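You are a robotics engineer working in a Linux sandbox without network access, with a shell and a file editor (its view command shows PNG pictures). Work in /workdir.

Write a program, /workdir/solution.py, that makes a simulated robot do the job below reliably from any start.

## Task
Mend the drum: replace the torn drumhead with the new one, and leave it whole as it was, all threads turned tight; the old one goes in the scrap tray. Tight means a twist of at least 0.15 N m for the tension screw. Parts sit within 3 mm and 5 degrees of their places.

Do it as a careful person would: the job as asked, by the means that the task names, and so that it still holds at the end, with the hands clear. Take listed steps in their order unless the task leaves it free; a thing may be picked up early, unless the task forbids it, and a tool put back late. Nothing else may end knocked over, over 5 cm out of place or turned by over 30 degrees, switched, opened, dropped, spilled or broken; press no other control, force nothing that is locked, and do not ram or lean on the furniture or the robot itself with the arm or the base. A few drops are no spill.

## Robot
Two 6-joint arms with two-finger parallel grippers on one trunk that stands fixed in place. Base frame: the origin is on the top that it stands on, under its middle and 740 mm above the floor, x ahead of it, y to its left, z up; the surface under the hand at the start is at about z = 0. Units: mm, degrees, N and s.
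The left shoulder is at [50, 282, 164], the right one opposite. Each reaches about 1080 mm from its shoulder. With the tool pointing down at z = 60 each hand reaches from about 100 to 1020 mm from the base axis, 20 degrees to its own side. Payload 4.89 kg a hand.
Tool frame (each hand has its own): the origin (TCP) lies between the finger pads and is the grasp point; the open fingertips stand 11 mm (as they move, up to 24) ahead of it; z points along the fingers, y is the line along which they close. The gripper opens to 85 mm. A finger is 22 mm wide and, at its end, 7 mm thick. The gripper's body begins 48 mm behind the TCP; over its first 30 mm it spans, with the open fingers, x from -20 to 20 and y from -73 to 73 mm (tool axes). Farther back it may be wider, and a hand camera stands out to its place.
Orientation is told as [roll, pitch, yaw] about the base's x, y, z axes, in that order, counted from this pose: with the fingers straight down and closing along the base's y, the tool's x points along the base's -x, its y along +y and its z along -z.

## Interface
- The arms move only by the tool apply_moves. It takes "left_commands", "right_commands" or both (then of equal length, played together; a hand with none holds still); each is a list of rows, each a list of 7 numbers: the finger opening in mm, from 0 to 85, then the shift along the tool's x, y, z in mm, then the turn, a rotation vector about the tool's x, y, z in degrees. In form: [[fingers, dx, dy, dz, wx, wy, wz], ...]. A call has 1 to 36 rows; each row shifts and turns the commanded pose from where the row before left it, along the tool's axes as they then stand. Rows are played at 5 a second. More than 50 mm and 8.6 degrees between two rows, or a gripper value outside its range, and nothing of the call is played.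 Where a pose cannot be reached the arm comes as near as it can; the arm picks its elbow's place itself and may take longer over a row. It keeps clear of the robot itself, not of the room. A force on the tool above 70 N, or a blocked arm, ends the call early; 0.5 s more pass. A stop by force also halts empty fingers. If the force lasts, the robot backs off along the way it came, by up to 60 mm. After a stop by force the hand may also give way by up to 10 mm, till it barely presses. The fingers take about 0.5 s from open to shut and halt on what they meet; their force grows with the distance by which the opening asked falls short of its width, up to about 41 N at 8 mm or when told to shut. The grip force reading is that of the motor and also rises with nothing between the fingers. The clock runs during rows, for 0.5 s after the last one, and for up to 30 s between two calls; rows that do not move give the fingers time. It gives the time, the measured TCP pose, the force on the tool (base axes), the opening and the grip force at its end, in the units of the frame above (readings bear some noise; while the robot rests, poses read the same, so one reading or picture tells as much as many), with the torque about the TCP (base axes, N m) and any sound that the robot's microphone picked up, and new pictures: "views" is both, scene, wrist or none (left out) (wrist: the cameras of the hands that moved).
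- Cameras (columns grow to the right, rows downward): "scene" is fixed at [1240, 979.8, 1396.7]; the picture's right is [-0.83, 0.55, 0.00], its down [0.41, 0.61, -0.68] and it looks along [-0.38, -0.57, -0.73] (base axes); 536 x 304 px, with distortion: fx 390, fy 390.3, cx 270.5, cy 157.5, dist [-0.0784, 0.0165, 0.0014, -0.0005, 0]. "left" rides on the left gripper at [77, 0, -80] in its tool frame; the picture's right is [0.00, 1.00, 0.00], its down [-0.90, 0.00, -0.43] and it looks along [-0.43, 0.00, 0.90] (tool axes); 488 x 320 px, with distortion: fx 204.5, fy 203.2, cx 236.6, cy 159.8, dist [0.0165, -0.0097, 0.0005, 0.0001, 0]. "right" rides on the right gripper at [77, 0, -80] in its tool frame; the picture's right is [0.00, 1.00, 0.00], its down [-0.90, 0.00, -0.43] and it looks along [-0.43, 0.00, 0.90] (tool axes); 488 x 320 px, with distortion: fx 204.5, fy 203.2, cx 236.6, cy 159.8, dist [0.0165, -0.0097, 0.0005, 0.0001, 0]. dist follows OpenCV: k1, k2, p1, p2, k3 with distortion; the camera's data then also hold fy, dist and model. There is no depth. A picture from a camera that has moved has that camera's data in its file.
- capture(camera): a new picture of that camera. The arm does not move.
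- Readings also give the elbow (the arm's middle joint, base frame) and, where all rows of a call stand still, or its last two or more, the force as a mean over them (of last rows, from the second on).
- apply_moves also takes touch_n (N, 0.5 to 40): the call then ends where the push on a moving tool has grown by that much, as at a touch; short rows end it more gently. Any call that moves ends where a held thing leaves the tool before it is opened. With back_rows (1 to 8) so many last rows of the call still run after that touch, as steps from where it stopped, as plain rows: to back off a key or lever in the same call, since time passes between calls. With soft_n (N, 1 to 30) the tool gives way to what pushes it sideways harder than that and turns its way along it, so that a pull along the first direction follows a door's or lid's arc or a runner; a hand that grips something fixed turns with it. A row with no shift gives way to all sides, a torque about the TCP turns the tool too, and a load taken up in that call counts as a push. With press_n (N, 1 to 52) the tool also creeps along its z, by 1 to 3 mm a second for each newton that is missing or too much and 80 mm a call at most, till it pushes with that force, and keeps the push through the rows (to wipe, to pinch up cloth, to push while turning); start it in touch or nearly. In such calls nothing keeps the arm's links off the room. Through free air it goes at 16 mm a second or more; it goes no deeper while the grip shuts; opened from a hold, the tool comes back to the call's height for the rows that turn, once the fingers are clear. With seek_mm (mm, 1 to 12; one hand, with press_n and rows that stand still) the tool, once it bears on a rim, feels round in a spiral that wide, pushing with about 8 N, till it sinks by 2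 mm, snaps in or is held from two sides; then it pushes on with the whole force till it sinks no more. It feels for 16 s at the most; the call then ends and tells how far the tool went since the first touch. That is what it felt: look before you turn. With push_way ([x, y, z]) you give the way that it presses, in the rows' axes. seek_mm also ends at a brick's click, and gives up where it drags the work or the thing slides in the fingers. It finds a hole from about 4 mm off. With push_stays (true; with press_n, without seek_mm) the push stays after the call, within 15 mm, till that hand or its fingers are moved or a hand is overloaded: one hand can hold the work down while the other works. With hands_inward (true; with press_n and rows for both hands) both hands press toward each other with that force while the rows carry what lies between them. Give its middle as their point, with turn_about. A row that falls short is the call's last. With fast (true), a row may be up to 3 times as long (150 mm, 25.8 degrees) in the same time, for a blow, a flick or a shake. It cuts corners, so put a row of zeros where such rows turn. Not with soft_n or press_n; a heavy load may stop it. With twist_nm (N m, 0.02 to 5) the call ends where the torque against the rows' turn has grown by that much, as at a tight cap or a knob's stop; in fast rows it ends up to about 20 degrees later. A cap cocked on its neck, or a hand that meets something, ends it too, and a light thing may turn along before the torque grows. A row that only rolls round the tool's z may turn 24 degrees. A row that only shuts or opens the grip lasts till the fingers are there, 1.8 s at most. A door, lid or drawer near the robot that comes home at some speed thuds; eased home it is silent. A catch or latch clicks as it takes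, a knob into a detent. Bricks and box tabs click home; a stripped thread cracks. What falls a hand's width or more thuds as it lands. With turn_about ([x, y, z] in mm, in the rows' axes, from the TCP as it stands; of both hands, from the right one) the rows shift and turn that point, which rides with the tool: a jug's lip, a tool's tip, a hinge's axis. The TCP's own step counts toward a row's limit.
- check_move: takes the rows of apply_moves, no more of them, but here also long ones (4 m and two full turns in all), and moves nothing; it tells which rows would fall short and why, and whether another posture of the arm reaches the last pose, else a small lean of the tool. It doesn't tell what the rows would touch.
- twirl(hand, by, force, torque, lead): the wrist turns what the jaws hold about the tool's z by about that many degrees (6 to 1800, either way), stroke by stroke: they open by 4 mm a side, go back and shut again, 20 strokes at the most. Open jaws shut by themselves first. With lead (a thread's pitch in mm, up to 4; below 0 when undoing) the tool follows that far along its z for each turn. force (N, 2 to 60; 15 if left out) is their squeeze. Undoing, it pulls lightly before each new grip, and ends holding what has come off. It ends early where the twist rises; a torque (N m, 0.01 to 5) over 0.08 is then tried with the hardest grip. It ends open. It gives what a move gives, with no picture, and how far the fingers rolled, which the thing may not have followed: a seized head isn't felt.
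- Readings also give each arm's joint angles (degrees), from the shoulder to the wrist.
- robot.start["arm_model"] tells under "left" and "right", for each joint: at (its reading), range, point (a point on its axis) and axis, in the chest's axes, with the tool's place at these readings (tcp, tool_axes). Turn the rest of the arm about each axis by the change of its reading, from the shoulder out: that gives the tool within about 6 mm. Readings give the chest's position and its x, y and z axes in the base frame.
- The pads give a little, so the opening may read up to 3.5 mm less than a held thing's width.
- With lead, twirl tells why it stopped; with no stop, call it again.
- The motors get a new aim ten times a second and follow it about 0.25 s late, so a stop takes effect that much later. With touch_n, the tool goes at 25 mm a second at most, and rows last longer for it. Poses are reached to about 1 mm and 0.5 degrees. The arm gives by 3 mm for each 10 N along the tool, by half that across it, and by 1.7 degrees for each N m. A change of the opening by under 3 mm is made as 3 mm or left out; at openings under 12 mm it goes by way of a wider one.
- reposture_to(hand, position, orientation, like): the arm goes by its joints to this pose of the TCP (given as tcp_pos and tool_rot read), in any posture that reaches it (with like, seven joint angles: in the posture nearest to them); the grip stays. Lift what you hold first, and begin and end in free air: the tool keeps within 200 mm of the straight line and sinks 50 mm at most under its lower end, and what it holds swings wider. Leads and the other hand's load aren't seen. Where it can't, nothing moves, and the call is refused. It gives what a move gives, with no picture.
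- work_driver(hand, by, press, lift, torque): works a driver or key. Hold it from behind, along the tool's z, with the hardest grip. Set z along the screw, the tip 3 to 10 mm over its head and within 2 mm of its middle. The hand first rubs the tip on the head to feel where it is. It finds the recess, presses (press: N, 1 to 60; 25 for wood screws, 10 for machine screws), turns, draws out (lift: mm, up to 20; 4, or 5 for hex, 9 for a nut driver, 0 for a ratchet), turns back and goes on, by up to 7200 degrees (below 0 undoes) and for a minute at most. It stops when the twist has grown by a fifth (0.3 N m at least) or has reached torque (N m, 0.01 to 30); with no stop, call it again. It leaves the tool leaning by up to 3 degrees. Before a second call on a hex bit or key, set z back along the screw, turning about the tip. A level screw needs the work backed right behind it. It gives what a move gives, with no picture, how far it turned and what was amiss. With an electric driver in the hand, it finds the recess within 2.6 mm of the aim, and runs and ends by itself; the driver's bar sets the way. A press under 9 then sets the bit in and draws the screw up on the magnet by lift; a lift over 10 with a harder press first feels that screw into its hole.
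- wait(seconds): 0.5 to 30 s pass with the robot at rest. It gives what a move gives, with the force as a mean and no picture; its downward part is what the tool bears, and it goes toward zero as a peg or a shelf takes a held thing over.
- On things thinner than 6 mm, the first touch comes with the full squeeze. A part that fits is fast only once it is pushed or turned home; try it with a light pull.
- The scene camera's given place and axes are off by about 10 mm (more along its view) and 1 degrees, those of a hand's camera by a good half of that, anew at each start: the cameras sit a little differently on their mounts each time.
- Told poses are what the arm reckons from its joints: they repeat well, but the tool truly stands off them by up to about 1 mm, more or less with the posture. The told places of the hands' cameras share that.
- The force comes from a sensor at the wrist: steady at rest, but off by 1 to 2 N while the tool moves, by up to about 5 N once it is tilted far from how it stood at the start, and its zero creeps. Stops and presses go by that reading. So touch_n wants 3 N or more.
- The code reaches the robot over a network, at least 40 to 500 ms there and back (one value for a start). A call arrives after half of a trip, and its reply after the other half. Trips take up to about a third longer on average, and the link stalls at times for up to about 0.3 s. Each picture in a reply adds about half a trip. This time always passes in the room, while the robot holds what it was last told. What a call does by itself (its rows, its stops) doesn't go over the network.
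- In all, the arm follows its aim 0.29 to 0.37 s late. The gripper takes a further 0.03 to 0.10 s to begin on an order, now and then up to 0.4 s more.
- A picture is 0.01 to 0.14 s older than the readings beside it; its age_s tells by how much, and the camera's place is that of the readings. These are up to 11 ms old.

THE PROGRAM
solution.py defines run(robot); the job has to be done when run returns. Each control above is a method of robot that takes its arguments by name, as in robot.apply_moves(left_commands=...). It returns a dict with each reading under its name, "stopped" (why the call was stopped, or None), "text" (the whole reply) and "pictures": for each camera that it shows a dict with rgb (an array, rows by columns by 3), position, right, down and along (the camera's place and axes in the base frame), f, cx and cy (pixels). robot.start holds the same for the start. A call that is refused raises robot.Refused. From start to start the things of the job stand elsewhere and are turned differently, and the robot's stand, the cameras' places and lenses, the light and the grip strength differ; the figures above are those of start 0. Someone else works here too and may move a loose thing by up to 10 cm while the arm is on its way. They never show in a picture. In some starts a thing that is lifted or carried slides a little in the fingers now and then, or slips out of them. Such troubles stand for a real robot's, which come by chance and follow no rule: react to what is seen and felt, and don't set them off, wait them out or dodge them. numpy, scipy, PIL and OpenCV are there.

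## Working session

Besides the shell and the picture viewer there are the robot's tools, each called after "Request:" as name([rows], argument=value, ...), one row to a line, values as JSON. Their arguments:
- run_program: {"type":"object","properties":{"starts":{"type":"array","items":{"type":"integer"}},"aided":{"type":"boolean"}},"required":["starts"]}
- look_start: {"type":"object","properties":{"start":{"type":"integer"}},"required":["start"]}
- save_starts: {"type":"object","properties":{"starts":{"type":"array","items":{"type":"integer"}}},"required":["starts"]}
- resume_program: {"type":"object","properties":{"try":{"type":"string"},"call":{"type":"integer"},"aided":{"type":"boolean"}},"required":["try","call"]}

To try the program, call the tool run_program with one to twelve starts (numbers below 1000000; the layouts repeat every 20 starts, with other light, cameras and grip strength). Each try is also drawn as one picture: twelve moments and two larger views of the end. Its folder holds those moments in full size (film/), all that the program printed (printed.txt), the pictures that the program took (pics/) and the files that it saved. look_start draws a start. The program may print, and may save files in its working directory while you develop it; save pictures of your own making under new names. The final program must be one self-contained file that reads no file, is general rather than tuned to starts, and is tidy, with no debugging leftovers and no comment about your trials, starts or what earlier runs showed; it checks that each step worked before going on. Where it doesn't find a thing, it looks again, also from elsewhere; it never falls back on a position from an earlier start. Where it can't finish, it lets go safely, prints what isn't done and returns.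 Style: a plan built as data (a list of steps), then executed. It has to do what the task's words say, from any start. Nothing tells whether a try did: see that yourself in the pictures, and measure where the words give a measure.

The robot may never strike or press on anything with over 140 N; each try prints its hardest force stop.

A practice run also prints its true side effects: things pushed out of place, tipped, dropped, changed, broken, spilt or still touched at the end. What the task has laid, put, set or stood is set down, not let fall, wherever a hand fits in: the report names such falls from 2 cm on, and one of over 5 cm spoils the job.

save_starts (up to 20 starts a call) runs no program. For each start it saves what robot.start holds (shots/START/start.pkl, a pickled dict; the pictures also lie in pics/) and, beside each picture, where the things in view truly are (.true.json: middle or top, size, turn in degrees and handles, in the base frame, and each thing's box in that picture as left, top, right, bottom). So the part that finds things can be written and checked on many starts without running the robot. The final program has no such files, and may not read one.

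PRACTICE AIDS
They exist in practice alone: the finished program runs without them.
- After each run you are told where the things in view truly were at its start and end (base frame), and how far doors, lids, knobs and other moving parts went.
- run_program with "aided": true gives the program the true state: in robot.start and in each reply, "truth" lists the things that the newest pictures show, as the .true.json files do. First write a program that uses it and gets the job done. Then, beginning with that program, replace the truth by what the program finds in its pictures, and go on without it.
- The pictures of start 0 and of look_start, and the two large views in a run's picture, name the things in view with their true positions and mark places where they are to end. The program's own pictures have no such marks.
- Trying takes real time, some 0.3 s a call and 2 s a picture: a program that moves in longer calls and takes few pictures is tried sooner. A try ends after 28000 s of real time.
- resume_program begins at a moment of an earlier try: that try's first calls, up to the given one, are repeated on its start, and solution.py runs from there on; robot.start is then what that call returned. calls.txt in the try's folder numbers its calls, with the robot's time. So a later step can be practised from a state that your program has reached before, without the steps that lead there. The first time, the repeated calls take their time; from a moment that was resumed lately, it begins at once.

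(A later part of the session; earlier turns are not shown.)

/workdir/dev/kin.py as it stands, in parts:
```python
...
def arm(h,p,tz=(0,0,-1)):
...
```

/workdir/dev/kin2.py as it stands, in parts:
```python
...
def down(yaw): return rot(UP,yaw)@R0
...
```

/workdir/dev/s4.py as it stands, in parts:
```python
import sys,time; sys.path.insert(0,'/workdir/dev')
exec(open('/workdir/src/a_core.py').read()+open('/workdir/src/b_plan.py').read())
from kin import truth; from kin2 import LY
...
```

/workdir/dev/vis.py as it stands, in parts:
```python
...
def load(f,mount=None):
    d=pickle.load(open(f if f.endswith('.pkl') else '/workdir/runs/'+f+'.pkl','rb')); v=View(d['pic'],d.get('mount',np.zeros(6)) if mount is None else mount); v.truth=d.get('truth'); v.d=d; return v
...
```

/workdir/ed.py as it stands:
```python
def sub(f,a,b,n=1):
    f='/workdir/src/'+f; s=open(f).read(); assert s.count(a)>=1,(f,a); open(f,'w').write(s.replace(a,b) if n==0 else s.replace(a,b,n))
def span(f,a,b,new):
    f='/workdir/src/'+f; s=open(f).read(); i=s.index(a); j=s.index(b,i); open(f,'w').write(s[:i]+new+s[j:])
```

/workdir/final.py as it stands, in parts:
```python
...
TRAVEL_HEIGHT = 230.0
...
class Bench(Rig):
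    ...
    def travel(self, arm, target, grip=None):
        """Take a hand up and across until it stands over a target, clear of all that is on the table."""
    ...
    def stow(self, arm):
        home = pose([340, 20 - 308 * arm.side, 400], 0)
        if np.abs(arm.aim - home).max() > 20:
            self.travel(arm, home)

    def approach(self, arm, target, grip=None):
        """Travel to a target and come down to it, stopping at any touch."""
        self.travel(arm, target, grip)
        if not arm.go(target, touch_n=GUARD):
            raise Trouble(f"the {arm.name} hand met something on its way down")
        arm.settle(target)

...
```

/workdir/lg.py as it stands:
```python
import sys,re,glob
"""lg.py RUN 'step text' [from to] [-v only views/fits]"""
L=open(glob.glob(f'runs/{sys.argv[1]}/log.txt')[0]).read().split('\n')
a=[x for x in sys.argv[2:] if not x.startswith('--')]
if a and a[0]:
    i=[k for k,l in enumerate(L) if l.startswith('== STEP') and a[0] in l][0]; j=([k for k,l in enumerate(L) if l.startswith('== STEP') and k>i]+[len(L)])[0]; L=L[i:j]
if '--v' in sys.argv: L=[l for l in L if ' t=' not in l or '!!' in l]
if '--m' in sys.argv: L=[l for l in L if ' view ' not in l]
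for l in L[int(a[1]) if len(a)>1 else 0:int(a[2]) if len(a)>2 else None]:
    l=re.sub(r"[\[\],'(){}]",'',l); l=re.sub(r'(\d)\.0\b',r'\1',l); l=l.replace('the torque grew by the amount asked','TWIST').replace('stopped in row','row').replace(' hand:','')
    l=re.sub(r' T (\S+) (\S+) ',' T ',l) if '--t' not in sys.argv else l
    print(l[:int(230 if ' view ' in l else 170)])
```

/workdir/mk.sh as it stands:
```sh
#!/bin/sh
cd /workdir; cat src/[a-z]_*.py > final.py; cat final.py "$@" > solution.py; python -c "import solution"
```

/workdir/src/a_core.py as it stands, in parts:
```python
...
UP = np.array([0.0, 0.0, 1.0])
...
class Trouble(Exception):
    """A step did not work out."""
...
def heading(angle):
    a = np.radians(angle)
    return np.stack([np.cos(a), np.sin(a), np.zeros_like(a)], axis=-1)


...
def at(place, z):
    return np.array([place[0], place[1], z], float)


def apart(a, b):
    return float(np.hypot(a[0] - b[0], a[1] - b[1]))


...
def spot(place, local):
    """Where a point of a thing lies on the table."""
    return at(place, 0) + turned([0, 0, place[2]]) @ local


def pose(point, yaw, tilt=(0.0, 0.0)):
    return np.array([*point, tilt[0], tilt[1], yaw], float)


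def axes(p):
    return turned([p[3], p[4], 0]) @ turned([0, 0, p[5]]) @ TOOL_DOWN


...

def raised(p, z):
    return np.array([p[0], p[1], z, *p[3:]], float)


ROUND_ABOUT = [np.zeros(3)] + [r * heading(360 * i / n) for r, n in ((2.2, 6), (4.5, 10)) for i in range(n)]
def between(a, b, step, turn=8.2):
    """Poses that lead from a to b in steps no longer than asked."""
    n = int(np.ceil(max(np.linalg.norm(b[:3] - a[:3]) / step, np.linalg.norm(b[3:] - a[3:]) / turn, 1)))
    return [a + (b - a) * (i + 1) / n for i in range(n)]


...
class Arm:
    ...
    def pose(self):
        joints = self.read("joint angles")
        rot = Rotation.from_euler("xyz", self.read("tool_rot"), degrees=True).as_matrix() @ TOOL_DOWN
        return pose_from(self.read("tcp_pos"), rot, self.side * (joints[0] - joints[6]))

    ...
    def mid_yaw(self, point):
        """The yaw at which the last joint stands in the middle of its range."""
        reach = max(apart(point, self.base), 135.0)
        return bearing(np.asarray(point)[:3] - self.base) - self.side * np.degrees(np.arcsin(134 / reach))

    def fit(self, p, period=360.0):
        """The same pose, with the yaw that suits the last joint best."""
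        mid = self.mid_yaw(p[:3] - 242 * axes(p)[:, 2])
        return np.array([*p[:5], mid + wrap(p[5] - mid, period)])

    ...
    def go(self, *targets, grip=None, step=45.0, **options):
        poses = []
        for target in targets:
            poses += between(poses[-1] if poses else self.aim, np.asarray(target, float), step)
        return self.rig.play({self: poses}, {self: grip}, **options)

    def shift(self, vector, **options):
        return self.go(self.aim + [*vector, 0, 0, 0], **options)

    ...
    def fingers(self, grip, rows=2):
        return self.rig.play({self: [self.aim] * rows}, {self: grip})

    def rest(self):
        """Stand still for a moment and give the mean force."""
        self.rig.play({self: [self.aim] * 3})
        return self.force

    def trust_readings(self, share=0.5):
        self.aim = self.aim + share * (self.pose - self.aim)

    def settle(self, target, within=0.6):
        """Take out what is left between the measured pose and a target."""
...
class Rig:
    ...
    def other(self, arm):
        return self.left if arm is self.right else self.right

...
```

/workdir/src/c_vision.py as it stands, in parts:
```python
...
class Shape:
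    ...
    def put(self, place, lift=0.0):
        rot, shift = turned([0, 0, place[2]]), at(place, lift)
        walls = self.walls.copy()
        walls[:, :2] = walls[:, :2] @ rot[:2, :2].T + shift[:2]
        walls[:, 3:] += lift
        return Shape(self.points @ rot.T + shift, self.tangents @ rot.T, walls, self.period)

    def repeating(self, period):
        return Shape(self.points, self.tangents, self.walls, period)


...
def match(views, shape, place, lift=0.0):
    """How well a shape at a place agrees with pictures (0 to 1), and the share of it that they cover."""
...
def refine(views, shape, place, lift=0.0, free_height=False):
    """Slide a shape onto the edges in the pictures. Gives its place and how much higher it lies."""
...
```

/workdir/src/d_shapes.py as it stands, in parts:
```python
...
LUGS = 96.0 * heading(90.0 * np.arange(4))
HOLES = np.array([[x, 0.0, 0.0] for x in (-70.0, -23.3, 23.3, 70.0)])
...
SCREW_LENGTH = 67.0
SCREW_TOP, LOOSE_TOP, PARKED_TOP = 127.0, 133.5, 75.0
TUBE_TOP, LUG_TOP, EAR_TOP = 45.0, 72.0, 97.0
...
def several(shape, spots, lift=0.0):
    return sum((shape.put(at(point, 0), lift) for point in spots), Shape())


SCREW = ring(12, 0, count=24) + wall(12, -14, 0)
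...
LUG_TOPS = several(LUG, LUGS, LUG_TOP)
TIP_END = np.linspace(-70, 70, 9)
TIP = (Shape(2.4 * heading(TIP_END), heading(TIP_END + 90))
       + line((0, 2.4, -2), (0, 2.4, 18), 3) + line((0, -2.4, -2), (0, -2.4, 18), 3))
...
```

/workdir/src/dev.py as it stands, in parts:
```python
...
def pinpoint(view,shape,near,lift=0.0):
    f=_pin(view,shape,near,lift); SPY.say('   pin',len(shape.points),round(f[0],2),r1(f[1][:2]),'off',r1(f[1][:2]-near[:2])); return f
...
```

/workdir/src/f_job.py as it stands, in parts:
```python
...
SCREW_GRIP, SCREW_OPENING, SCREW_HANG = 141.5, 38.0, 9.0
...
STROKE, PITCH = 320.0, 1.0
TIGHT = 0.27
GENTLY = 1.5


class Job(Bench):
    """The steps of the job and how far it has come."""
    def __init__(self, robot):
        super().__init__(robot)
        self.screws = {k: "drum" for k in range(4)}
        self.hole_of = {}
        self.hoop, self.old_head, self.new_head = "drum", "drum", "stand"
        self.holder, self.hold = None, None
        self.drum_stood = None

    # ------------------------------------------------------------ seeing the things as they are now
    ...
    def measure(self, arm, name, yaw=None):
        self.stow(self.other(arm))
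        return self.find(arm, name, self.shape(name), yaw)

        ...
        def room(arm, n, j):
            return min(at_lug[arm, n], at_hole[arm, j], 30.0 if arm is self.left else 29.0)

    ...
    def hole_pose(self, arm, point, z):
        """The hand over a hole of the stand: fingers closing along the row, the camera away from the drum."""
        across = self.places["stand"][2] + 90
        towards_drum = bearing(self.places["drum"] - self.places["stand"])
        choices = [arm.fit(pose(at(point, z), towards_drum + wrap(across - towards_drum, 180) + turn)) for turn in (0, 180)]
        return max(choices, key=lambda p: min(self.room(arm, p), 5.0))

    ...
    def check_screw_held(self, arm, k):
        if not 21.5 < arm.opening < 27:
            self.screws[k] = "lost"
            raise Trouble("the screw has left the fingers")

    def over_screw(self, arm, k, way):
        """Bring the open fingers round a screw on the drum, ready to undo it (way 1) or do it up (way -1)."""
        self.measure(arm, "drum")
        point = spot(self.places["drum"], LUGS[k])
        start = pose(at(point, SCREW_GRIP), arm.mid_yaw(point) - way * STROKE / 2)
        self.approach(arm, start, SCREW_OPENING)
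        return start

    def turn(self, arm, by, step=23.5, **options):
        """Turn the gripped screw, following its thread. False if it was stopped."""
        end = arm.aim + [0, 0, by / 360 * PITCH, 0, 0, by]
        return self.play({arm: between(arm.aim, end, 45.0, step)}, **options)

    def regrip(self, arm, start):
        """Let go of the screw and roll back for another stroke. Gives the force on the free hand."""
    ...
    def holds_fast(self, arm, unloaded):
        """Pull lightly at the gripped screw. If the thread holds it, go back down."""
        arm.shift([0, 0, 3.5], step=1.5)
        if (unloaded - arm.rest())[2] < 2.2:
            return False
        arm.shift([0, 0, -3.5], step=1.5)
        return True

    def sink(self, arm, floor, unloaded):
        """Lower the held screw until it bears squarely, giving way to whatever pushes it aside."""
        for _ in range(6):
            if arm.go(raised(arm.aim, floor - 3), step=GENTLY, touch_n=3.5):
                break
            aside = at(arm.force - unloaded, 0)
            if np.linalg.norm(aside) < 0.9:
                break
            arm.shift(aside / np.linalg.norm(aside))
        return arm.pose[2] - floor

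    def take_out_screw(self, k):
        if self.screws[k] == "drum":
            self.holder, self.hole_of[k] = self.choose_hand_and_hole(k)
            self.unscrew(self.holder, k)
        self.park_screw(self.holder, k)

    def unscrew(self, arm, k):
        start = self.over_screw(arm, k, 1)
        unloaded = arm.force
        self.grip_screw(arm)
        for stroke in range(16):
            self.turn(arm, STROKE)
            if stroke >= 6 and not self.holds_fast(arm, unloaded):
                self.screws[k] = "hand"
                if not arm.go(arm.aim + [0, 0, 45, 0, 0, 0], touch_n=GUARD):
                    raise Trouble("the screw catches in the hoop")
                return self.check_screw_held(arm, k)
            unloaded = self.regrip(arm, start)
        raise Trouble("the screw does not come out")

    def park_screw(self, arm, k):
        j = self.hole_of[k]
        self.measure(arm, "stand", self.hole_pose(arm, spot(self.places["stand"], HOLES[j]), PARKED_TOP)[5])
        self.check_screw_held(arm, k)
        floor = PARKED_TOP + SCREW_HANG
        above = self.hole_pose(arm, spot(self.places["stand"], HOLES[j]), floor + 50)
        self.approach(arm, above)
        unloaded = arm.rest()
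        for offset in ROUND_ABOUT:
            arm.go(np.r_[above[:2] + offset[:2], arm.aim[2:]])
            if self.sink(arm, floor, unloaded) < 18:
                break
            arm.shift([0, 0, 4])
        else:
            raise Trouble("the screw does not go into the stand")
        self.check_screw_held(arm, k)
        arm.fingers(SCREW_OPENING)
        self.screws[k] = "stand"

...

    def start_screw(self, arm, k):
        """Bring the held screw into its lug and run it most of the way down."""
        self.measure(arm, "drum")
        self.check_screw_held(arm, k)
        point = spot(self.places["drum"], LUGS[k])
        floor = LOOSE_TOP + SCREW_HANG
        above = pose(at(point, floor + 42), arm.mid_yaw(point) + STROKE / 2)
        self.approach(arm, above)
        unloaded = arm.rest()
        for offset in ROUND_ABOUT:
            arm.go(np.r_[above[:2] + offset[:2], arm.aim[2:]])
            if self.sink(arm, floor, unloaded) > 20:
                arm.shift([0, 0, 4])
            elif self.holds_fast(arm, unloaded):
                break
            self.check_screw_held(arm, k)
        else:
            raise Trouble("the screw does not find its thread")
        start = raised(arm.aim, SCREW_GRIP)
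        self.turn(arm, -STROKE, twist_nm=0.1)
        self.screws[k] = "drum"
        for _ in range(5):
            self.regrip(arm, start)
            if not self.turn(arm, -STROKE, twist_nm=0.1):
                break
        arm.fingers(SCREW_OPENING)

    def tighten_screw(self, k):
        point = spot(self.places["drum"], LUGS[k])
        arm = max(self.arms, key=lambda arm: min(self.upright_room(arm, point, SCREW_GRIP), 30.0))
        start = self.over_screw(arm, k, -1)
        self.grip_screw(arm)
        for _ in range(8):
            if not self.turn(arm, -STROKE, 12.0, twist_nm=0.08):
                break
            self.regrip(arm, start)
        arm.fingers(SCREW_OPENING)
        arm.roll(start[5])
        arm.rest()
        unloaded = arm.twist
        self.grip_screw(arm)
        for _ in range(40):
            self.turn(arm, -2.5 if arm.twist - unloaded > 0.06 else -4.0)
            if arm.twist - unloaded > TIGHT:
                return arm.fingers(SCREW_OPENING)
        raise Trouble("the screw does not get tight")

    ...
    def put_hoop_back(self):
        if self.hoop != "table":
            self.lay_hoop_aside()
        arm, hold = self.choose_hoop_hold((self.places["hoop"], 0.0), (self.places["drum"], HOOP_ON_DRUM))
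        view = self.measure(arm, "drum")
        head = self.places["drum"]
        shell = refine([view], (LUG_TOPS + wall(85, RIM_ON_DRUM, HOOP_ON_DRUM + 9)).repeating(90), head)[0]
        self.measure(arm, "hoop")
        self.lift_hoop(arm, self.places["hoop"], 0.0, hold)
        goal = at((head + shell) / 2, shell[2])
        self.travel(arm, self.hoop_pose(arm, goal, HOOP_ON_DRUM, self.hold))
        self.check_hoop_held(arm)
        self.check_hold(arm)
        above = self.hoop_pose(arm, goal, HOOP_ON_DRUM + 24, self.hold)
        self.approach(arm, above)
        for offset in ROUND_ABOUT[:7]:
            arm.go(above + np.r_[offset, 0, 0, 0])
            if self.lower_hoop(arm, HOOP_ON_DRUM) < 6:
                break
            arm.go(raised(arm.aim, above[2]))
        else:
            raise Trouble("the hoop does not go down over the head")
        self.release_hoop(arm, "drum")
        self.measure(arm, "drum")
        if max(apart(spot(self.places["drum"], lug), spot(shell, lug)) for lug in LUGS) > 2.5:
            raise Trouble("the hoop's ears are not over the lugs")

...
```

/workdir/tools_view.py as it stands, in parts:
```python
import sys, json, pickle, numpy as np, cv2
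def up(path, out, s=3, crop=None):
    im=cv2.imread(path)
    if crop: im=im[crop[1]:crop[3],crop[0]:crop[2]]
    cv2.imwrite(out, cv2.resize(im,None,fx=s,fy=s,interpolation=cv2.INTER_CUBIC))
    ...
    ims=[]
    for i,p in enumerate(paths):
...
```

View /workdir/v/a.png

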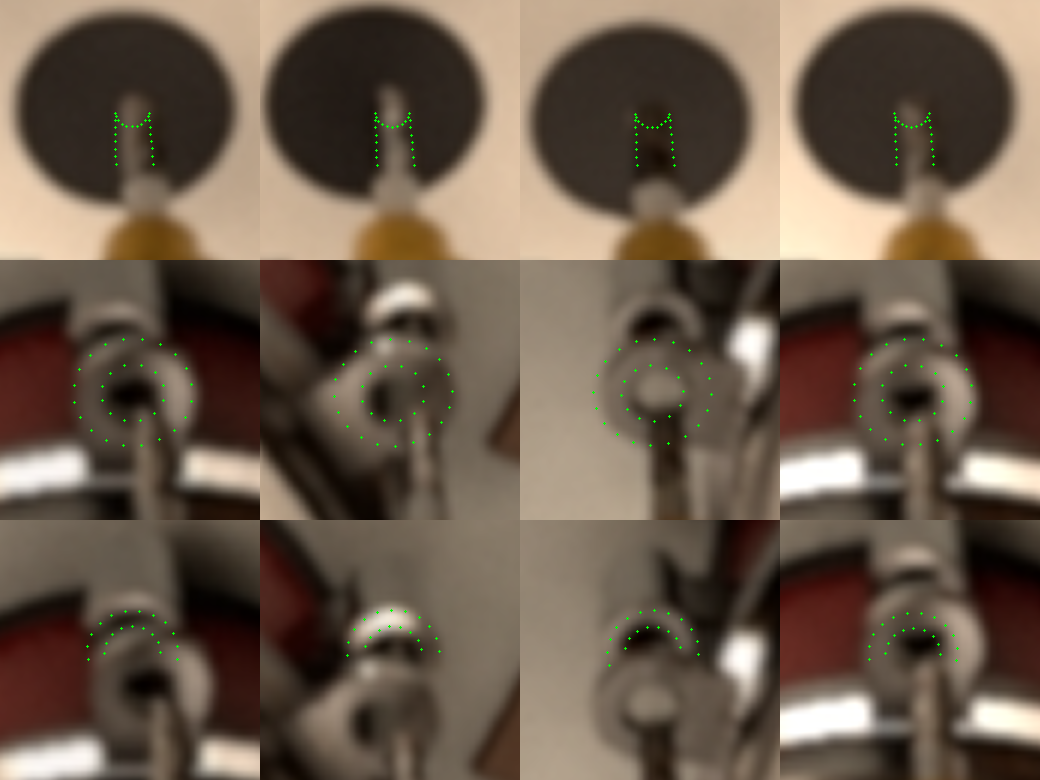

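```bash
cd /workdir; python lg.py 022_start0 '' | grep -E "^#4(2[0-9]|3[0-4]) " | cut -c1-100; cd dev; python - <<'E'
from vis import *
v=load('022_start0/v0429l'); st=v.d['state']; print(st['places'],st['hole_of'],v.d['aim'])
J=Job(Rb); J.__dict__.update({k:x for k,x in st.items()}); arm=J.left; arm.aim=v.d['aim']; J.right.aim=pose([340,-288,400],0)
for j in range(4):
    p=J.hole_pose(arm,spot(J.places['stand'],HOLES[j]),84); print(j,p,J.room(arm,p),[round(J.room(arm,raised(p,z))) for z in (130,180,230,300)],arm.mid_yaw(p[:3]))
    print([round(J.room(arm,q)) for q in between(arm.aim,raised(p,230),45,20)])
E
```

```text
#420 t=916.6 l 443.6 69.8 84.7 -0.2 -0.1 -99.2 F -0.1 0.2 0.6 T 0.01 o 24 40.7 touch_n: 3.5 row 35 l
#421 t=918 l 443.6 69.8 84.6 -0.2 -0.1 -99.2 F -0.24 -0.09 1 T 0.01 o 37.9 0 
#422 t=919.7 l 462.1 31.3 230.8 -0.3 0.1 -99.2 F -0.4 -0.4 0.8 T -0.01 o 37.9 0.1 
#423 view v0423l drum 574 -74 50 91 0 new 574 -74 92 105 0 hoop 574 -74 102 91 0 crew 443 70 41 -55 
#424 t=921.6 l 398.5 77.6 229.3 0.2 0.2 -99.2 F 0 -0.3 1.5 T 0 o 37.9 0.2 
#425 t=928.2 l 398.6 77.4 84 0.1 0.2 -99.2 F -0.4 -0.7 1.4 T 0 o 37.9 0 touch_n: 5
#426 t=929.5 l 398.4 77.5 83.8 -0.2 -0.2 -99.2 F -1.12 -0.48 0.98 T 0.01 o 24.4 40.9 
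#427 t=931.3 l 398.3 77.2 129.1 -0.1 -0.2 -99.2 F -0.8 -0.5 -0.1 T 0.01 o 24.4 40.9 
#428 t=933.8 l 569.4 -105.2 284.4 -0.2 -0.2 -99.2 F -0.4 -0.3 0.7 T 0.01 o 24.4 40.7 
#429 view v0429l drum 574 -74 50 91 0 new 574 -74 92 105 0 hoop 574 -74 102 91 0 crew 444 70 41 -55 
#430 t=935.5 l 570 -105.1 229.7 -0.1 -0.2 -99.2 F -0.8 -0.7 0.4 T 0.01 o 24.4 41.1 
#431 t=936.4 l 570.2 -105.2 230.8 -0.1 -0.2 -99.2 F -0.1 -0.5 0.5 T 0.01 o 24.4 40.8 
#432 t=937.4 r 341 -288 401.8 0 0.4 0 F 0.53 0.01 -0.11 T 0.01 o 22.3 0.1 
#433 t=939.2 l 462.1 31.8 230.2 0.3 0 -99.3 F 0 -1.3 1 T 0.01 o 24.4 41.1 
#434 view v0434l drum 574 -74 50 91 0 new 574 -74 92 105 0 hoop 574 -74 102 91 0 crew 444 70 41 -55 
{'drum': array([575.51, -72.59, -44.76]), 'new head': array([ 447.4 , -311.97,    0.  ]), 'stand': array([467.19,  66.28,  -9.25]), 'tray': array([467.42, 288.76,  -6.68]), 'leaflet': array([202.  , -75.62,   0.  ]), 'hoop': array([228.99, 271.63, -44.84]), 'old head': array([466.31, 288.1 ,   0.  ])} {0: 0, 2: 1, 1: 2, 3: 3} [ 569.83 -105.03  284.34   -0.08    0.11  -99.22]
0 [398.1   77.53  84.     0.     0.   -99.25] 84.59130858192049 [109, 146, 170, 186] -29.200911681624397
[125, 142, 156, 168, 176, 170]
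1 [444.19  70.02  84.     0.     0.   -99.25] 52.712004903755314 [84, 127, 169, 173] -27.38989731183333
[125, 141, 153, 163, 169]
2 [490.18  62.53  84.     0.     0.   -99.25] 30.469526471491456 [70, 117, 155, 159] -25.863858691066625
[121, 133, 143, 150, 155]
3 [536.28  55.03  84.     0.     0.   -99.25] 20.988748429515276 [65, 114, 140, 144] -24.55904820209745
[119, 129, 136, 140]
```

```bash
cd /workdir; python - <<'E'
from ed import *
sub('d_shapes.py','TIP_END = np.linspace(-70, 70, 9)','TIP_END = np.linspace(110, 250, 9)')
f='f_job.py'
span(f,'    def over_screw(','    def turn(','''    def over_screw(self, arm, k, way):
        """Bring the open fingers round a screw on the drum, ready to undo it (way 1) or do it up (way -1)."""
        view = self.measure(arm, "drum")
        point = spot(self.places["drum"], LUGS[k])
        head = refine([view], SCREW, point, SCREW_TOP)[0]
        if match([view], SCREW, head, SCREW_TOP)[0] > 0.5 and apart(head, point) < 3:
            point = head
        start = pose(at(point, SCREW_GRIP), arm.mid_yaw(point) - way * STROKE / 2)
        self.approach(arm, start, SCREW_OPENING)
        return start

''')
span(f,'    def sink(','    def take_out_screw(','''    def touch_down(self, arm, tip, point, z):
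        """Bring the held screw's tip over a point and lower it towards z. Gives how far short it stops."""
        now = arm.aim[:3] + axes(arm.aim) @ tip
        above = tip_pose(tip, at(point, now[2]), arm.aim[5])
        arm.settle(above, 0.5)
        arm.go(tip_pose(tip, at(point, z - 3), above[5]), step=GENTLY, touch_n=3.5)
        return arm.pose[2] - tip[2] - z

    def feel_in(self, arm, tip, hole, z, slack):
        """Lower the held screw through a hole until its tip is about at z, trying round about the hole."""
        for offset in ROUND_ABOUT:
            if self.touch_down(arm, tip, hole + offset, z) < slack:
                return
            arm.shift([0, 0, 4])
        raise Trouble("the screw does not find its hole")

''')
span(f,'        floor = PARKED_TOP + SCREW_HANG\n        above = self.hole_pose','        self.check_screw_held(arm, k)\n        arm.fingers(SCREW_OPENING)\n        self.screws[k] = "stand"','''        hole = spot(self.places["stand"], HOLES[j])
        self.approach(arm, self.hole_pose(arm, hole, TUBE_TOP + STRAIGHT_TIP[2] + 14))
        self.feel_in(arm, STRAIGHT_TIP, hole, PARKED_TOP - SCREW_LENGTH, 18)
''')
span(f,'    def start_screw(','    def tighten_screw(','''    def find_tip(self, arm):
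        """Where the held screw's tip is in the tool's axes, as seen against the drumhead."""
        over = arm.fit(pose(at(self.places["drum"], TRAVEL_HEIGHT) + 15 * heading(arm.aim[5]), arm.aim[5]))
        self.stow(self.other(arm))
        self.travel(arm, over)
        view, now = self.view(arm), arm.pose
        straight = now[:3] + axes(now) @ STRAIGHT_TIP
        agreement, seen = pinpoint(view, TIP.put([0, 0, now[5]]), straight, straight[2])
        return (at(seen, straight[2]) - now[:3]) @ axes(now) if agreement > 0.55 else STRAIGHT_TIP

    def find_shell(self, arm):
        """The place of the shell under the hoop: by its screws, or else by how the hoop was laid on it."""
        view = self.measure(arm, "drum")
        shell = self.places["drum"] + self.hoop_offset
        lugs = [lug for k, lug in enumerate(LUGS) if self.screws[k] == "drum"]
        return refine([view], several(SCREW, lugs, SCREW_TOP).repeating(90), shell)[0] if len(lugs) > 1 else shell

    def start_screw(self, arm, k):
        """Bring the held screw through its ear into its lug and run it most of the way down."""
        tip = self.find_tip(arm)
        lug = spot(self.find_shell(arm), LUGS[k])
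        ear, yaw = spot(self.places["drum"], LUGS[k]), arm.mid_yaw(lug) + STROKE / 2
        self.check_screw_held(arm, k)
        self.approach(arm, tip_pose(tip, at(ear, EAR_TOP + 14), yaw))
        unloaded = arm.rest()
        self.feel_in(arm, tip, ear, LUG_TOP + 14, 4)
        for offset in ROUND_ABOUT:
            self.check_screw_held(arm, k)
            self.touch_down(arm, tip, lug + offset, LOOSE_TOP - SCREW_LENGTH)
            arm.go(tip_pose(tip, arm.aim[:3] + axes(arm.aim) @ tip, yaw - 60), press_n=4)
            arm.trust_readings(1.0)
            if self.holds_fast(arm, unloaded):
                break
            arm.go(tip_pose(tip, arm.aim[:3] + axes(arm.aim) @ tip + 2 * UP, yaw))
        else:
            raise Trouble("the screw does not find its thread")
        self.screws[k] = "drum"
        start = pose(at(arm.pose[:3] + axes(arm.pose) @ tip, SCREW_GRIP), yaw)
        for _ in range(6):
            self.regrip(arm, start)
            if not self.turn(arm, -STROKE, twist_nm=0.1):
                break
        arm.fingers(SCREW_OPENING)

''')
sub(f,'GENTLY = 1.5\n','GENTLY = 1.5\nSTRAIGHT_TIP = np.array([0.0, 0.0, SCREW_HANG + SCREW_LENGTH])\n')
sub(f,'        self.drum_stood = None\n','        self.drum_stood, self.hoop_offset = None, np.zeros(3)\n')
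sub(f,'''        if max(apart(spot(self.places["drum"], lug), spot(shell, lug)) for lug in LUGS) > 2.5:''','''        self.hoop_offset = shell - self.places["drum"]
        if max(apart(spot(self.places["drum"], lug), spot(shell, lug)) for lug in LUGS) > 3:''')
sub(f,'goal = at((head + shell) / 2, shell[2])','goal = at(shell + 0.3 * (head - shell), shell[2])')
sub('a_core.py','def raised(','''def tip_pose(tip, point, yaw):
    """The upright pose that brings a point given in the tool's axes to a point of the room."""
    return pose(point - axes(pose(point, yaw)) @ tip, yaw)


def raised(''')
E
./mk.sh src/dev.py
```

```text
(no output)
```

Request:
run_program(starts=[20,21,22,23,24,25,26,27,28,29], aided=true)

```text
start 20: the program ran to its end; ended at 1400 s after 623 calls; force stops 0; side effects: none; picture: runs/023_start20/film.png
truly, at the start (base frame, mm): small drum middle [576.0, -76.0, 50.0], turned 91.0 degrees; new drumhead middle [447.0, -312.0, 40.0], turned 84.0 degrees; drum hoop middle [576.0, -76.0, 102.0], turned 91.0 degrees; tension screw middle [506.0, -9.0, 94.0], turned 91.0 degrees; tension screw middle [509.0, -145.0, 94.0], turned 91.0 degrees; tension screw middle [645.0, -142.0, 94.0], turned 91.0 degrees; tension screw middle [642.0, -6.0, 94.0], turned 91.0 degrees; torn drumhead middle [576.0, -76.0, 92.0], turned 91.0 degrees; scrap tray top [467.0, 286.0, 5.0], turned 83.0 degrees; drumhead stand middle [447.0, -312.0, 24.0], turned 84.0 degrees; scrap tray middle [467.0, 286.0, 14.0], turned 83.0 degrees; screw stand middle [466.0, 65.0, 23.0], turned 81.0 degrees
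truly, at the end (base frame, mm): small drum middle [575.0, -73.0, 50.0], turned 92.0 degrees; new drumhead middle [575.0, -72.0, 92.0], turned 103.0 degrees; drum hoop middle [575.0, -73.0, 102.0], turned 92.0 degrees; tension screw middle [505.0, -7.0, 94.0], turned 158.0 degrees; tension screw middle [509.0, -143.0, 94.0], turned 165.0 degrees; tension screw middle [645.0, -139.0, 94.0], turned 154.0 degrees; tension screw middle [641.0, -3.0, 94.0], turned 179.0 degrees; torn drumhead middle [470.0, 288.0, 14.0], turned 102.0 degrees; scrap tray top [467.0, 286.0, 5.0], turned 83.0 degrees; drumhead stand middle [447.0, -312.0, 24.0], turned 84.0 degrees; drum leaflet middle [200.0, -75.0, 133.0], turned 90.0 degrees; scrap tray middle [467.0, 286.0, 14.0], turned 83.0 degrees
The drum is mended.
time 1400.3 calls 623 cpu 40

start 21: the program ran to its end; ended at 703 s after 359 calls; force stops 0; side effects: tom hoop is still touched; picture: runs/023_start21/film.png
truly, at the start (base frame, mm): small drum middle [614.0, -225.0, 50.0], turned 99.0 degrees; new drumhead middle [410.0, -320.0, 40.0], turned 90.0 degrees; drum hoop middle [614.0, -225.0, 102.0], turned 99.0 degrees; tension screw middle [537.0, -168.0, 94.0], turned 99.0 degrees; tension screw middle [558.0, -302.0, 94.0], turned 99.0 degrees; tension screw middle [692.0, -281.0, 94.0], turned 99.0 degrees; tension screw middle [671.0, -147.0, 94.0], turned 99.0 degrees; torn drumhead middle [614.0, -225.0, 92.0], turned 99.0 degrees; scrap tray top [464.0, 273.0, 5.0], turned 107.0 degrees; screw stand middle [548.0, 63.0, 23.0], turned 112.0 degrees; drumhead stand middle [410.0, -320.0, 24.0], turned 90.0 degrees; scrap tray middle [464.0, 273.0, 14.0], turned 107.0 degrees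; drum leaflet middle [201.0, -77.0, 133.0], turned 91.0 degrees
truly, at the end (base frame, mm): small drum middle [572.0, -153.0, 50.0], turned 109.0 degrees; new drumhead middle [410.0, -320.0, 40.0], turned 90.0 degrees; drum hoop middle [235.0, 269.0, 163.0], turned 128.0 degrees; tension screw middle [524.0, 55.0, 41.0], turned -5.0 degrees; tension screw middle [613.0, 92.0, 41.0], turned 8.0 degrees; tension screw middle [480.0, 36.0, 41.0], turned -54.0 degrees; tension screw middle [569.0, 73.0, 41.0], turned -22.0 degrees; torn drumhead middle [571.0, -153.0, 92.0], turned 107.0 degrees; scrap tray top [464.0, 273.0, 5.0], turned 107.0 degrees; scrap tray middle [464.0, 273.0, 14.0], turned 107.0 degrees; drumhead stand middle [410.0, -320.0, 24.0], turned 90.0 degrees; screw stand middle [547.0, 64.0, 23.0], turned 113.0 degrees; drum leaflet middle [201.0, -77.0, 133.0], turned 91.0 degrees
lay the hoop aside: the left hand met something on its way down
lay the hoop aside: the left hand met something on its way down
lay the hoop aside: the left hand met something on its way down
Not done: lay the hoop aside; put the torn head in the scrap tray; seat the new head; put the hoop back; put in screw 1; put in screw 3; put in screw 2; put in screw 4; tighten screw 1; tighten screw 3; tighten screw 2; tighten screw 4; slide the drum back; clear the hands
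time 703.2 calls 359 cpu 21

start 22: the program ran to its end; ended at 1658 s after 707 calls; force stops 0; side effects: none; picture: runs/023_start22/film.png
truly, at the start (base frame, mm): small drum middle [589.0, -124.0, 50.0], turned 89.0 degrees; new drumhead middle [412.0, -318.0, 40.0], turned 88.0 degrees; drum hoop middle [589.0, -124.0, 102.0], turned 89.0 degrees; tension screw middle [522.0, -56.0, 94.0], turned 89.0 degrees; tension screw middle [520.0, -191.0, 94.0], turned 89.0 degrees; tension screw middle [656.0, -193.0, 94.0], turned 89.0 degrees; tension screw middle [658.0, -57.0, 94.0], turned 89.0 degrees; torn drumhead middle [589.0, -124.0, 92.0], turned 89.0 degrees; scrap tray top [475.0, 269.0, 5.0], turned 90.0 degrees; drumhead stand middle [412.0, -318.0, 24.0], turned 88.0 degrees; scrap tray middle [475.0, 269.0, 14.0], turned 90.0 degrees; screw stand middle [466.0, 78.0, 23.0], turned 114.0 degrees; drum leaflet middle [200.0, -75.0, 133.0], turned 90.0 degrees
truly, at the end (base frame, mm): small drum middle [587.0, -123.0, 50.0], turned 88.0 degrees; new drumhead middle [588.0, -123.0, 92.0], turned -44.0 degrees; drum hoop middle [588.0, -124.0, 102.0], turned 88.0 degrees; tension screw middle [522.0, -53.0, 94.0], turned 114.0 degrees; tension screw middle [517.0, -188.0, 94.0], turned 149.0 degrees; tension screw middle [652.0, -194.0, 94.0], turned 176.0 degrees; tension screw middle [657.0, -58.0, 94.0], turned 124.0 degrees; torn drumhead middle [477.0, 271.0, 14.0], turned 91.0 degrees; scrap tray top [475.0, 269.0, 5.0], turned 90.0 degrees; drumhead stand middle [412.0, -318.0, 24.0], turned 88.0 degrees; drum leaflet middle [200.0, -75.0, 133.0], turned 90.0 degrees; scrap tray middle [475.0, 269.0, 14.0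], turned 90.0 degrees
The drum is mended.
time 1657.8 calls 707 cpu 39

start 23: the program ran to its end; ended at 1434 s after 674 calls; force stops 0; side effects: none; picture: runs/023_start23/film.png
truly, at the start (base frame, mm): small drum middle [468.0, -37.0, 50.0], turned 86.0 degrees; new drumhead middle [429.0, -341.0, 40.0], turned 72.0 degrees; drum hoop middle [468.0, -37.0, 102.0], turned 86.0 degrees; tension screw middle [405.0, 36.0, 94.0], turned 86.0 degrees; tension screw middle [395.0, -99.0, 94.0], turned 86.0 degrees; tension screw middle [531.0, -109.0, 94.0], turned 86.0 degrees; tension screw middle [541.0, 26.0, 94.0], turned 86.0 degrees; torn drumhead middle [468.0, -37.0, 92.0], turned 86.0 degrees; scrap tray top [448.0, 269.0, 5.0], turned 87.0 degrees; drumhead stand middle [429.0, -341.0, 24.0], turned 72.0 degrees; screw stand middle [532.0, 112.0, 23.0], turned 86.0 degrees; scrap tray middle [448.0, 269.0, 14.0], turned 87.0 degrees; drum leaflet middle [203.0, -60.0, 133.0], turned 90.0 degrees
truly, at the end (base frame, mm): small drum middle [464.0, -39.0, 50.0], turned 88.0 degrees; new drumhead middle [463.0, -37.0, 92.0], turned 73.0 degrees; drum hoop middle [464.0, -38.0, 102.0], turned 88.0 degrees; tension screw middle [399.0, 32.0, 94.0], turned 168.0 degrees; tension screw middle [393.0, -104.0, 94.0], turned 154.0 degrees; tension screw middle [529.0, -109.0, 94.0], turned 155.0 degrees; tension screw middle [534.0, 26.0, 94.0], turned 140.0 degrees; torn drumhead middle [451.0, 272.0, 14.0], turned 88.0 degrees; scrap tray top [448.0, 269.0, 5.0], turned 87.0 degrees; drumhead stand middle [429.0, -341.0, 24.0], turned 72.0 degrees; drum leaflet middle [203.0, -60.0, 133.0], turned 90.0 degrees; scrap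 tray middle [448.0, 269.0, 14.0], turned 87.0 degrees
The drum is mended.
time 1434.0 calls 674 cpu 41

start 24: the program ran to its end; ended at 407 s after 177 calls; force stops 0; side effects: none; picture: runs/023_start24/film.png
truly, at the start (base frame, mm): small drum middle [604.0, -97.0, 50.0], turned 76.0 degrees; new drumhead middle [428.0, -323.0, 40.0], turned 100.0 degrees; drum hoop middle [604.0, -97.0, 102.0], turned 76.0 degrees; tension screw middle [556.0, -15.0, 94.0], turned 76.0 degrees; tension screw middle [522.0, -146.0, 94.0], turned 76.0 degrees; tension screw middle [653.0, -180.0, 94.0], turned 76.0 degrees; tension screw middle [687.0, -48.0, 94.0], turned 76.0 degrees; torn drumhead middle [604.0, -97.0, 92.0], turned 76.0 degrees; scrap tray top [450.0, 292.0, 5.0], turned 96.0 degrees; screw stand middle [611.0, 101.0, 23.0], turned 79.0 degrees; drumhead stand middle [428.0, -323.0, 24.0], turned 100.0 degrees; scrap tray middle [450.0, 292.0, 14.0], turned 96.0 degrees; drum leaflet middle [198.0, -86.0, 133.0], turned 92.0 degrees
truly, at the end (base frame, mm): small drum middle [604.0, -97.0, 50.0], turned 77.0 degrees; new drumhead middle [428.0, -323.0, 40.0], turned 100.0 degrees; drum hoop middle [604.0, -97.0, 102.0], turned 76.0 degrees; tension screw middle [635.0, 96.0, 41.0], turned -76.0 degrees; tension screw middle [589.0, 104.0, 43.0], turned -64.0 degrees; tension screw middle [654.0, -179.0, 94.0], turned 77.0 degrees; tension screw middle [541.0, 114.0, 41.0], turned -84.0 degrees; torn drumhead middle [604.0, -97.0, 92.0], turned 76.0 degrees; scrap tray top [450.0, 292.0, 5.0], turned 96.0 degrees; screw stand middle [612.0, 101.0, 23.0], turned 79.0 degrees; drumhead stand middle [428.0, -323.0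, 24.0], turned 100.0 degrees; drum leaflet middle [198.0, -86.0, 133.0], turned 92.0 degrees
take out screw 4: the left arm has no clear way
take out screw 4: the left arm has no clear way
take out screw 4: the left arm has no clear way
Not done: take out screw 4; lay the hoop aside; put the torn head in the scrap tray; seat the new head; put the hoop back; put in screw 1; put in screw 3; put in screw 2; put in screw 4; tighten screw 1; tighten screw 3; tighten screw 2; tighten screw 4; slide the drum back; clear the hands
time 407.4 calls 177 cpu 21

start 25: the program ran to its end; ended at 557 s after 231 calls; force stops 0; side effects: none; picture: runs/023_start25/film.png
truly, at the start (base frame, mm): small drum middle [557.0, -12.0, 50.0], turned 89.0 degrees; new drumhead middle [444.0, -227.0, 40.0], turned 96.0 degrees; drum hoop middle [557.0, -12.0, 102.0], turned 89.0 degrees; tension screw middle [490.0, 58.0, 94.0], turned 89.0 degrees; tension screw middle [487.0, -78.0, 94.0], turned 89.0 degrees; tension screw middle [623.0, -81.0, 94.0], turned 89.0 degrees; tension screw middle [626.0, 55.0, 94.0], turned 89.0 degrees; torn drumhead middle [557.0, -12.0, 92.0], turned 89.0 degrees; scrap tray top [467.0, 349.0, 5.0], turned 85.0 degrees; screw stand middle [514.0, 155.0, 23.0], turned 88.0 degrees; scrap tray middle [467.0, 349.0, 14.0], turned 85.0 degrees; drumhead stand middle [444.0, -227.0, 24.0], turned 96.0 degrees
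truly, at the end (base frame, mm): small drum middle [553.0, -12.0, 50.0], turned 91.0 degrees; new drumhead middle [444.0, -227.0, 40.0], turned 96.0 degrees; drum hoop middle [553.0, -12.0, 102.0], turned 91.0 degrees; tension screw middle [539.0, 154.0, 41.0], turned -119.0 degrees; tension screw middle [491.0, 155.0, 41.0], turned -46.0 degrees; tension screw middle [587.0, 153.0, 41.0], turned -106.0 degrees; tension screw middle [443.0, 157.0, 41.0], turned -62.0 degrees; torn drumhead middle [553.0, -13.0, 92.0], turned 91.0 degrees; scrap tray top [467.0, 349.0, 5.0], turned 85.0 degrees; drumhead stand middle [444.0, -227.0, 24.0], turned 96.0 degrees; scrap tray middle [467.0, 349.0, 14.0], turned 85.0 degrees
lay the hoop aside: the left arm has no clear way
lay the hoop aside: the left arm has no clear way
lay the hoop aside: the left arm has no clear way
Not done: lay the hoop aside; put the torn head in the scrap tray; seat the new head; put the hoop back; put in screw 1; put in screw 3; put in screw 2; put in screw 4; tighten screw 1; tighten screw 3; tighten screw 2; tighten screw 4; slide the drum back; clear the hands
time 556.6 calls 231 cpu 22

start 26: the program ran to its end; ended at 1440 s after 617 calls; force stops 0; side effects: none; picture: runs/023_start26/film.png
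truly, at the start (base frame, mm): small drum middle [504.0, -89.0, 50.0], turned 58.0 degrees; new drumhead middle [433.0, -343.0, 40.0], turned 79.0 degrees; drum hoop middle [504.0, -89.0, 102.0], turned 58.0 degrees; tension screw middle [483.0, 5.0, 94.0], turned 58.0 degrees; tension screw middle [410.0, -110.0, 94.0], turned 58.0 degrees; tension screw middle [525.0, -182.0, 94.0], turned 58.0 degrees; tension screw middle [598.0, -68.0, 94.0], turned 58.0 degrees; torn drumhead middle [504.0, -89.0, 92.0], turned 58.0 degrees; scrap tray top [470.0, 249.0, 5.0], turned 90.0 degrees; screw stand middle [507.0, 86.0, 23.0], turned 102.0 degrees; scrap tray middle [470.0, 249.0, 14.0], turned 90.0 degrees; drumhead stand middle [433.0, -343.0, 24.0], turned 79.0 degrees; drum leaflet middle [200.0, -60.0, 133.0], turned 89.0 degrees
truly, at the end (base frame, mm): small drum middle [501.0, -86.0, 50.0], turned 55.0 degrees; new drumhead middle [502.0, -86.0, 92.0], turned 89.0 degrees; drum hoop middle [501.0, -86.0, 102.0], turned 55.0 degrees; tension screw middle [485.0, 8.0, 94.0], turned -153.0 degrees; tension screw middle [407.0, -102.0, 94.0], turned 128.0 degrees; tension screw middle [517.0, -181.0, 94.0], turned 123.0 degrees; tension screw middle [596.0, -70.0, 94.0], turned 129.0 degrees; torn drumhead middle [467.0, 249.0, 14.0], turned 57.0 degrees; scrap tray top [470.0, 249.0, 5.0], turned 90.0 degrees; drumhead stand middle [433.0, -343.0, 24.0], turned 79.0 degrees; drum leaflet middle [200.0, -60.0, 133.0], turned 89.0 degrees; scrap tray middle [470.0, 249.0, 14.0], turned 90.0 degrees
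The drum is mended.
time 1440.4 calls 617 cpu 39

start 27: the program ran to its end; ended at 716 s after 291 calls; force stops 0; side effects: none; picture: runs/023_start27/film.png
truly, at the start (base frame, mm): small drum middle [619.0, -139.0, 50.0], turned 86.0 degrees; new drumhead middle [427.0, -371.0, 40.0], turned 100.0 degrees; drum hoop middle [619.0, -139.0, 102.0], turned 86.0 degrees; tension screw middle [556.0, -67.0, 94.0], turned 86.0 degrees; tension screw middle [547.0, -202.0, 94.0], turned 86.0 degrees; tension screw middle [683.0, -211.0, 94.0], turned 86.0 degrees; tension screw middle [691.0, -75.0, 94.0], turned 86.0 degrees; torn drumhead middle [619.0, -139.0, 92.0], turned 86.0 degrees; scrap tray top [457.0, 230.0, 5.0], turned 96.0 degrees; drumhead stand middle [427.0, -371.0, 24.0], turned 100.0 degrees; screw stand middle [465.0, 14.0, 23.0], turned 107.0 degrees; scrap tray middle [457.0, 230.0, 14.0], turned 96.0 degrees; drum leaflet middle [198.0, -111.0, 133.0], turned 89.0 degrees
truly, at the end (base frame, mm): small drum middle [617.0, -125.0, 50.0], turned 87.0 degrees; new drumhead middle [427.0, -371.0, 40.0], turned 100.0 degrees; drum hoop middle [216.0, 240.0, 10.0], turned 89.0 degrees; tension screw middle [488.0, 20.0, 41.0], turned -32.0 degrees; tension screw middle [442.0, 6.0, 41.0], turned -26.0 degrees; tension screw middle [534.0, 34.0, 41.0], turned -74.0 degrees; tension screw middle [397.0, -9.0, 41.0], turned -38.0 degrees; torn drumhead middle [458.0, 229.0, 14.0], turned 87.0 degrees; scrap tray top [457.0, 230.0, 5.0], turned 96.0 degrees; screw stand middle [465.0, 13.0, 23.0], turned 107.0 degrees; drumhead stand middle [427.0, -371.0, 24.0], turned 100.0 degrees; scrap tray middle [457.0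, 230.0, 14.0], turned 96.0 degrees
seat the new head: the right hand cannot get a view
seat the new head: the right hand cannot get a view
seat the new head: the right hand cannot get a view
Not done: seat the new head; put the hoop back; put in screw 1; put in screw 3; put in screw 2; put in screw 4; tighten screw 1; tighten screw 3; tighten screw 2; tighten screw 4; slide the drum back; clear the hands
time 715.7 calls 291 cpu 28

start 28: the program ran to its end; ended at 74 s after 36 calls; force stops 0; side effects: none; picture: runs/023_start28/film.png
truly, at the start (base frame, mm): small drum middle [585.0, -147.0, 50.0], turned 133.0 degrees; new drumhead middle [409.0, -390.0, 40.0], turned 88.0 degrees; drum hoop middle [585.0, -147.0, 102.0], turned 133.0 degrees; tension screw middle [489.0, -144.0, 94.0], turned 133.0 degrees; tension screw middle [581.0, -243.0, 94.0], turned 133.0 degrees; tension screw middle [681.0, -151.0, 94.0], turned 133.0 degrees; tension screw middle [588.0, -51.0, 94.0], turned 133.0 degrees; torn drumhead middle [585.0, -147.0, 92.0], turned 133.0 degrees; scrap tray top [457.0, 214.0, 5.0], turned 107.0 degrees; drumhead stand middle [409.0, -390.0, 24.0], turned 88.0 degrees; screw stand middle [560.0, 13.0, 23.0], turned 91.0 degrees; scrap tray middle [457.0, 214.0, 14.0], turned 107.0 degrees; drum leaflet middle [205.0, -152.0, 133.0], turned 90.0 degrees
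truly, at the end (base frame, mm): small drum middle [585.0, -147.0, 50.0], turned 133.0 degrees; new drumhead middle [409.0, -390.0, 40.0], turned 88.0 degrees; drum hoop middle [585.0, -147.0, 102.0], turned 133.0 degrees; tension screw middle [489.0, -144.0, 94.0], turned 133.0 degrees; tension screw middle [581.0, -243.0, 94.0], turned 133.0 degrees; tension screw middle [681.0, -151.0, 94.0], turned 133.0 degrees; tension screw middle [588.0, -51.0, 94.0], turned 133.0 degrees; torn drumhead middle [585.0, -147.0, 92.0], turned 133.0 degrees; scrap tray top [457.0, 214.0, 5.0], turned 107.0 degrees; screw stand middle [560.0, 13.0, 23.0], turned 91.0 degrees; drum leaflet middle [205.0, -152.0, 133.0], turned 90.0 degrees; drumhead stand middle [409.0, -390.0, 24.0], turned 88.0 degrees
take out screw 1: the left arm has no clear way
take out screw 1: the left arm has no clear way
take out screw 1: the left arm has no clear way
Not done: take out screw 1; take out screw 3; take out screw 2; take out screw 4; lay the hoop aside; put the torn head in the scrap tray; seat the new head; put the hoop back; put in screw 1; put in screw 3; put in screw 2; put in screw 4; tighten screw 1; tighten screw 3; tighten screw 2; tighten screw 4; slide the drum back; clear the hands
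time 74.0 calls 36 cpu 18

start 29: the program ran to its end; ended at 612 s after 240 calls; force stops 0; side effects: none; picture: runs/023_start29/film.png
truly, at the start (base frame, mm): small drum middle [574.0, 29.0, 50.0], turned 76.0 degrees; new drumhead middle [445.0, -214.0, 40.0], turned 68.0 degrees; drum hoop middle [574.0, 29.0, 102.0], turned 76.0 degrees; tension screw middle [525.0, 112.0, 94.0], turned 76.0 degrees; tension screw middle [492.0, -20.0, 94.0], turned 76.0 degrees; tension screw middle [623.0, -54.0, 94.0], turned 76.0 degrees; tension screw middle [657.0, 78.0, 94.0], turned 76.0 degrees; torn drumhead middle [574.0, 29.0, 92.0], turned 76.0 degrees; scrap tray top [450.0, 371.0, 5.0], turned 107.0 degrees; drumhead stand middle [445.0, -214.0, 24.0], turned 68.0 degrees; screw stand middle [476.0, 188.0, 23.0], turned 92.0 degrees; scrap tray middle [450.0, 371.0, 14.0], turned 107.0 degrees; drum leaflet middle [197.0, -29.0, 133.0], turned 89.0 degrees
truly, at the end (base frame, mm): small drum middle [575.0, 30.0, 50.0], turned 76.0 degrees; new drumhead middle [445.0, -214.0, 40.0], turned 68.0 degrees; drum hoop middle [575.0, 29.0, 102.0], turned 75.0 degrees; tension screw middle [498.0, 189.0, 43.0], turned -73.0 degrees; tension screw middle [451.0, 187.0, 41.0], turned -59.0 degrees; tension screw middle [547.0, 191.0, 41.0], turned -113.0 degrees; tension screw middle [403.0, 185.0, 41.0], turned -74.0 degrees; torn drumhead middle [575.0, 29.0, 92.0], turned 75.0 degrees; scrap tray top [450.0, 371.0, 5.0], turned 107.0 degrees; drumhead stand middle [445.0, -214.0, 24.0], turned 68.0 degrees; scrap tray middle [450.0, 371.0, 14.0], turned 107.0 degrees; drum leaflet middle [197.0, -29.0, 133.0], turned 89.0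 degrees; screw stand middle [475.0, 188.0, 23.0], turned 92.0 degrees
lay the hoop aside: the left arm has no clear way
lay the hoop aside: the left arm has no clear way
lay the hoop aside: the left arm has no clear way
Not done: lay the hoop aside; put the torn head in the scrap tray; seat the new head; put the hoop back; put in screw 1; put in screw 3; put in screw 2; put in screw 4; tighten screw 1; tighten screw 3; tighten screw 2; tighten screw 4; slide the drum back; clear the hands
time 612.2 calls 240 cpu 22
```

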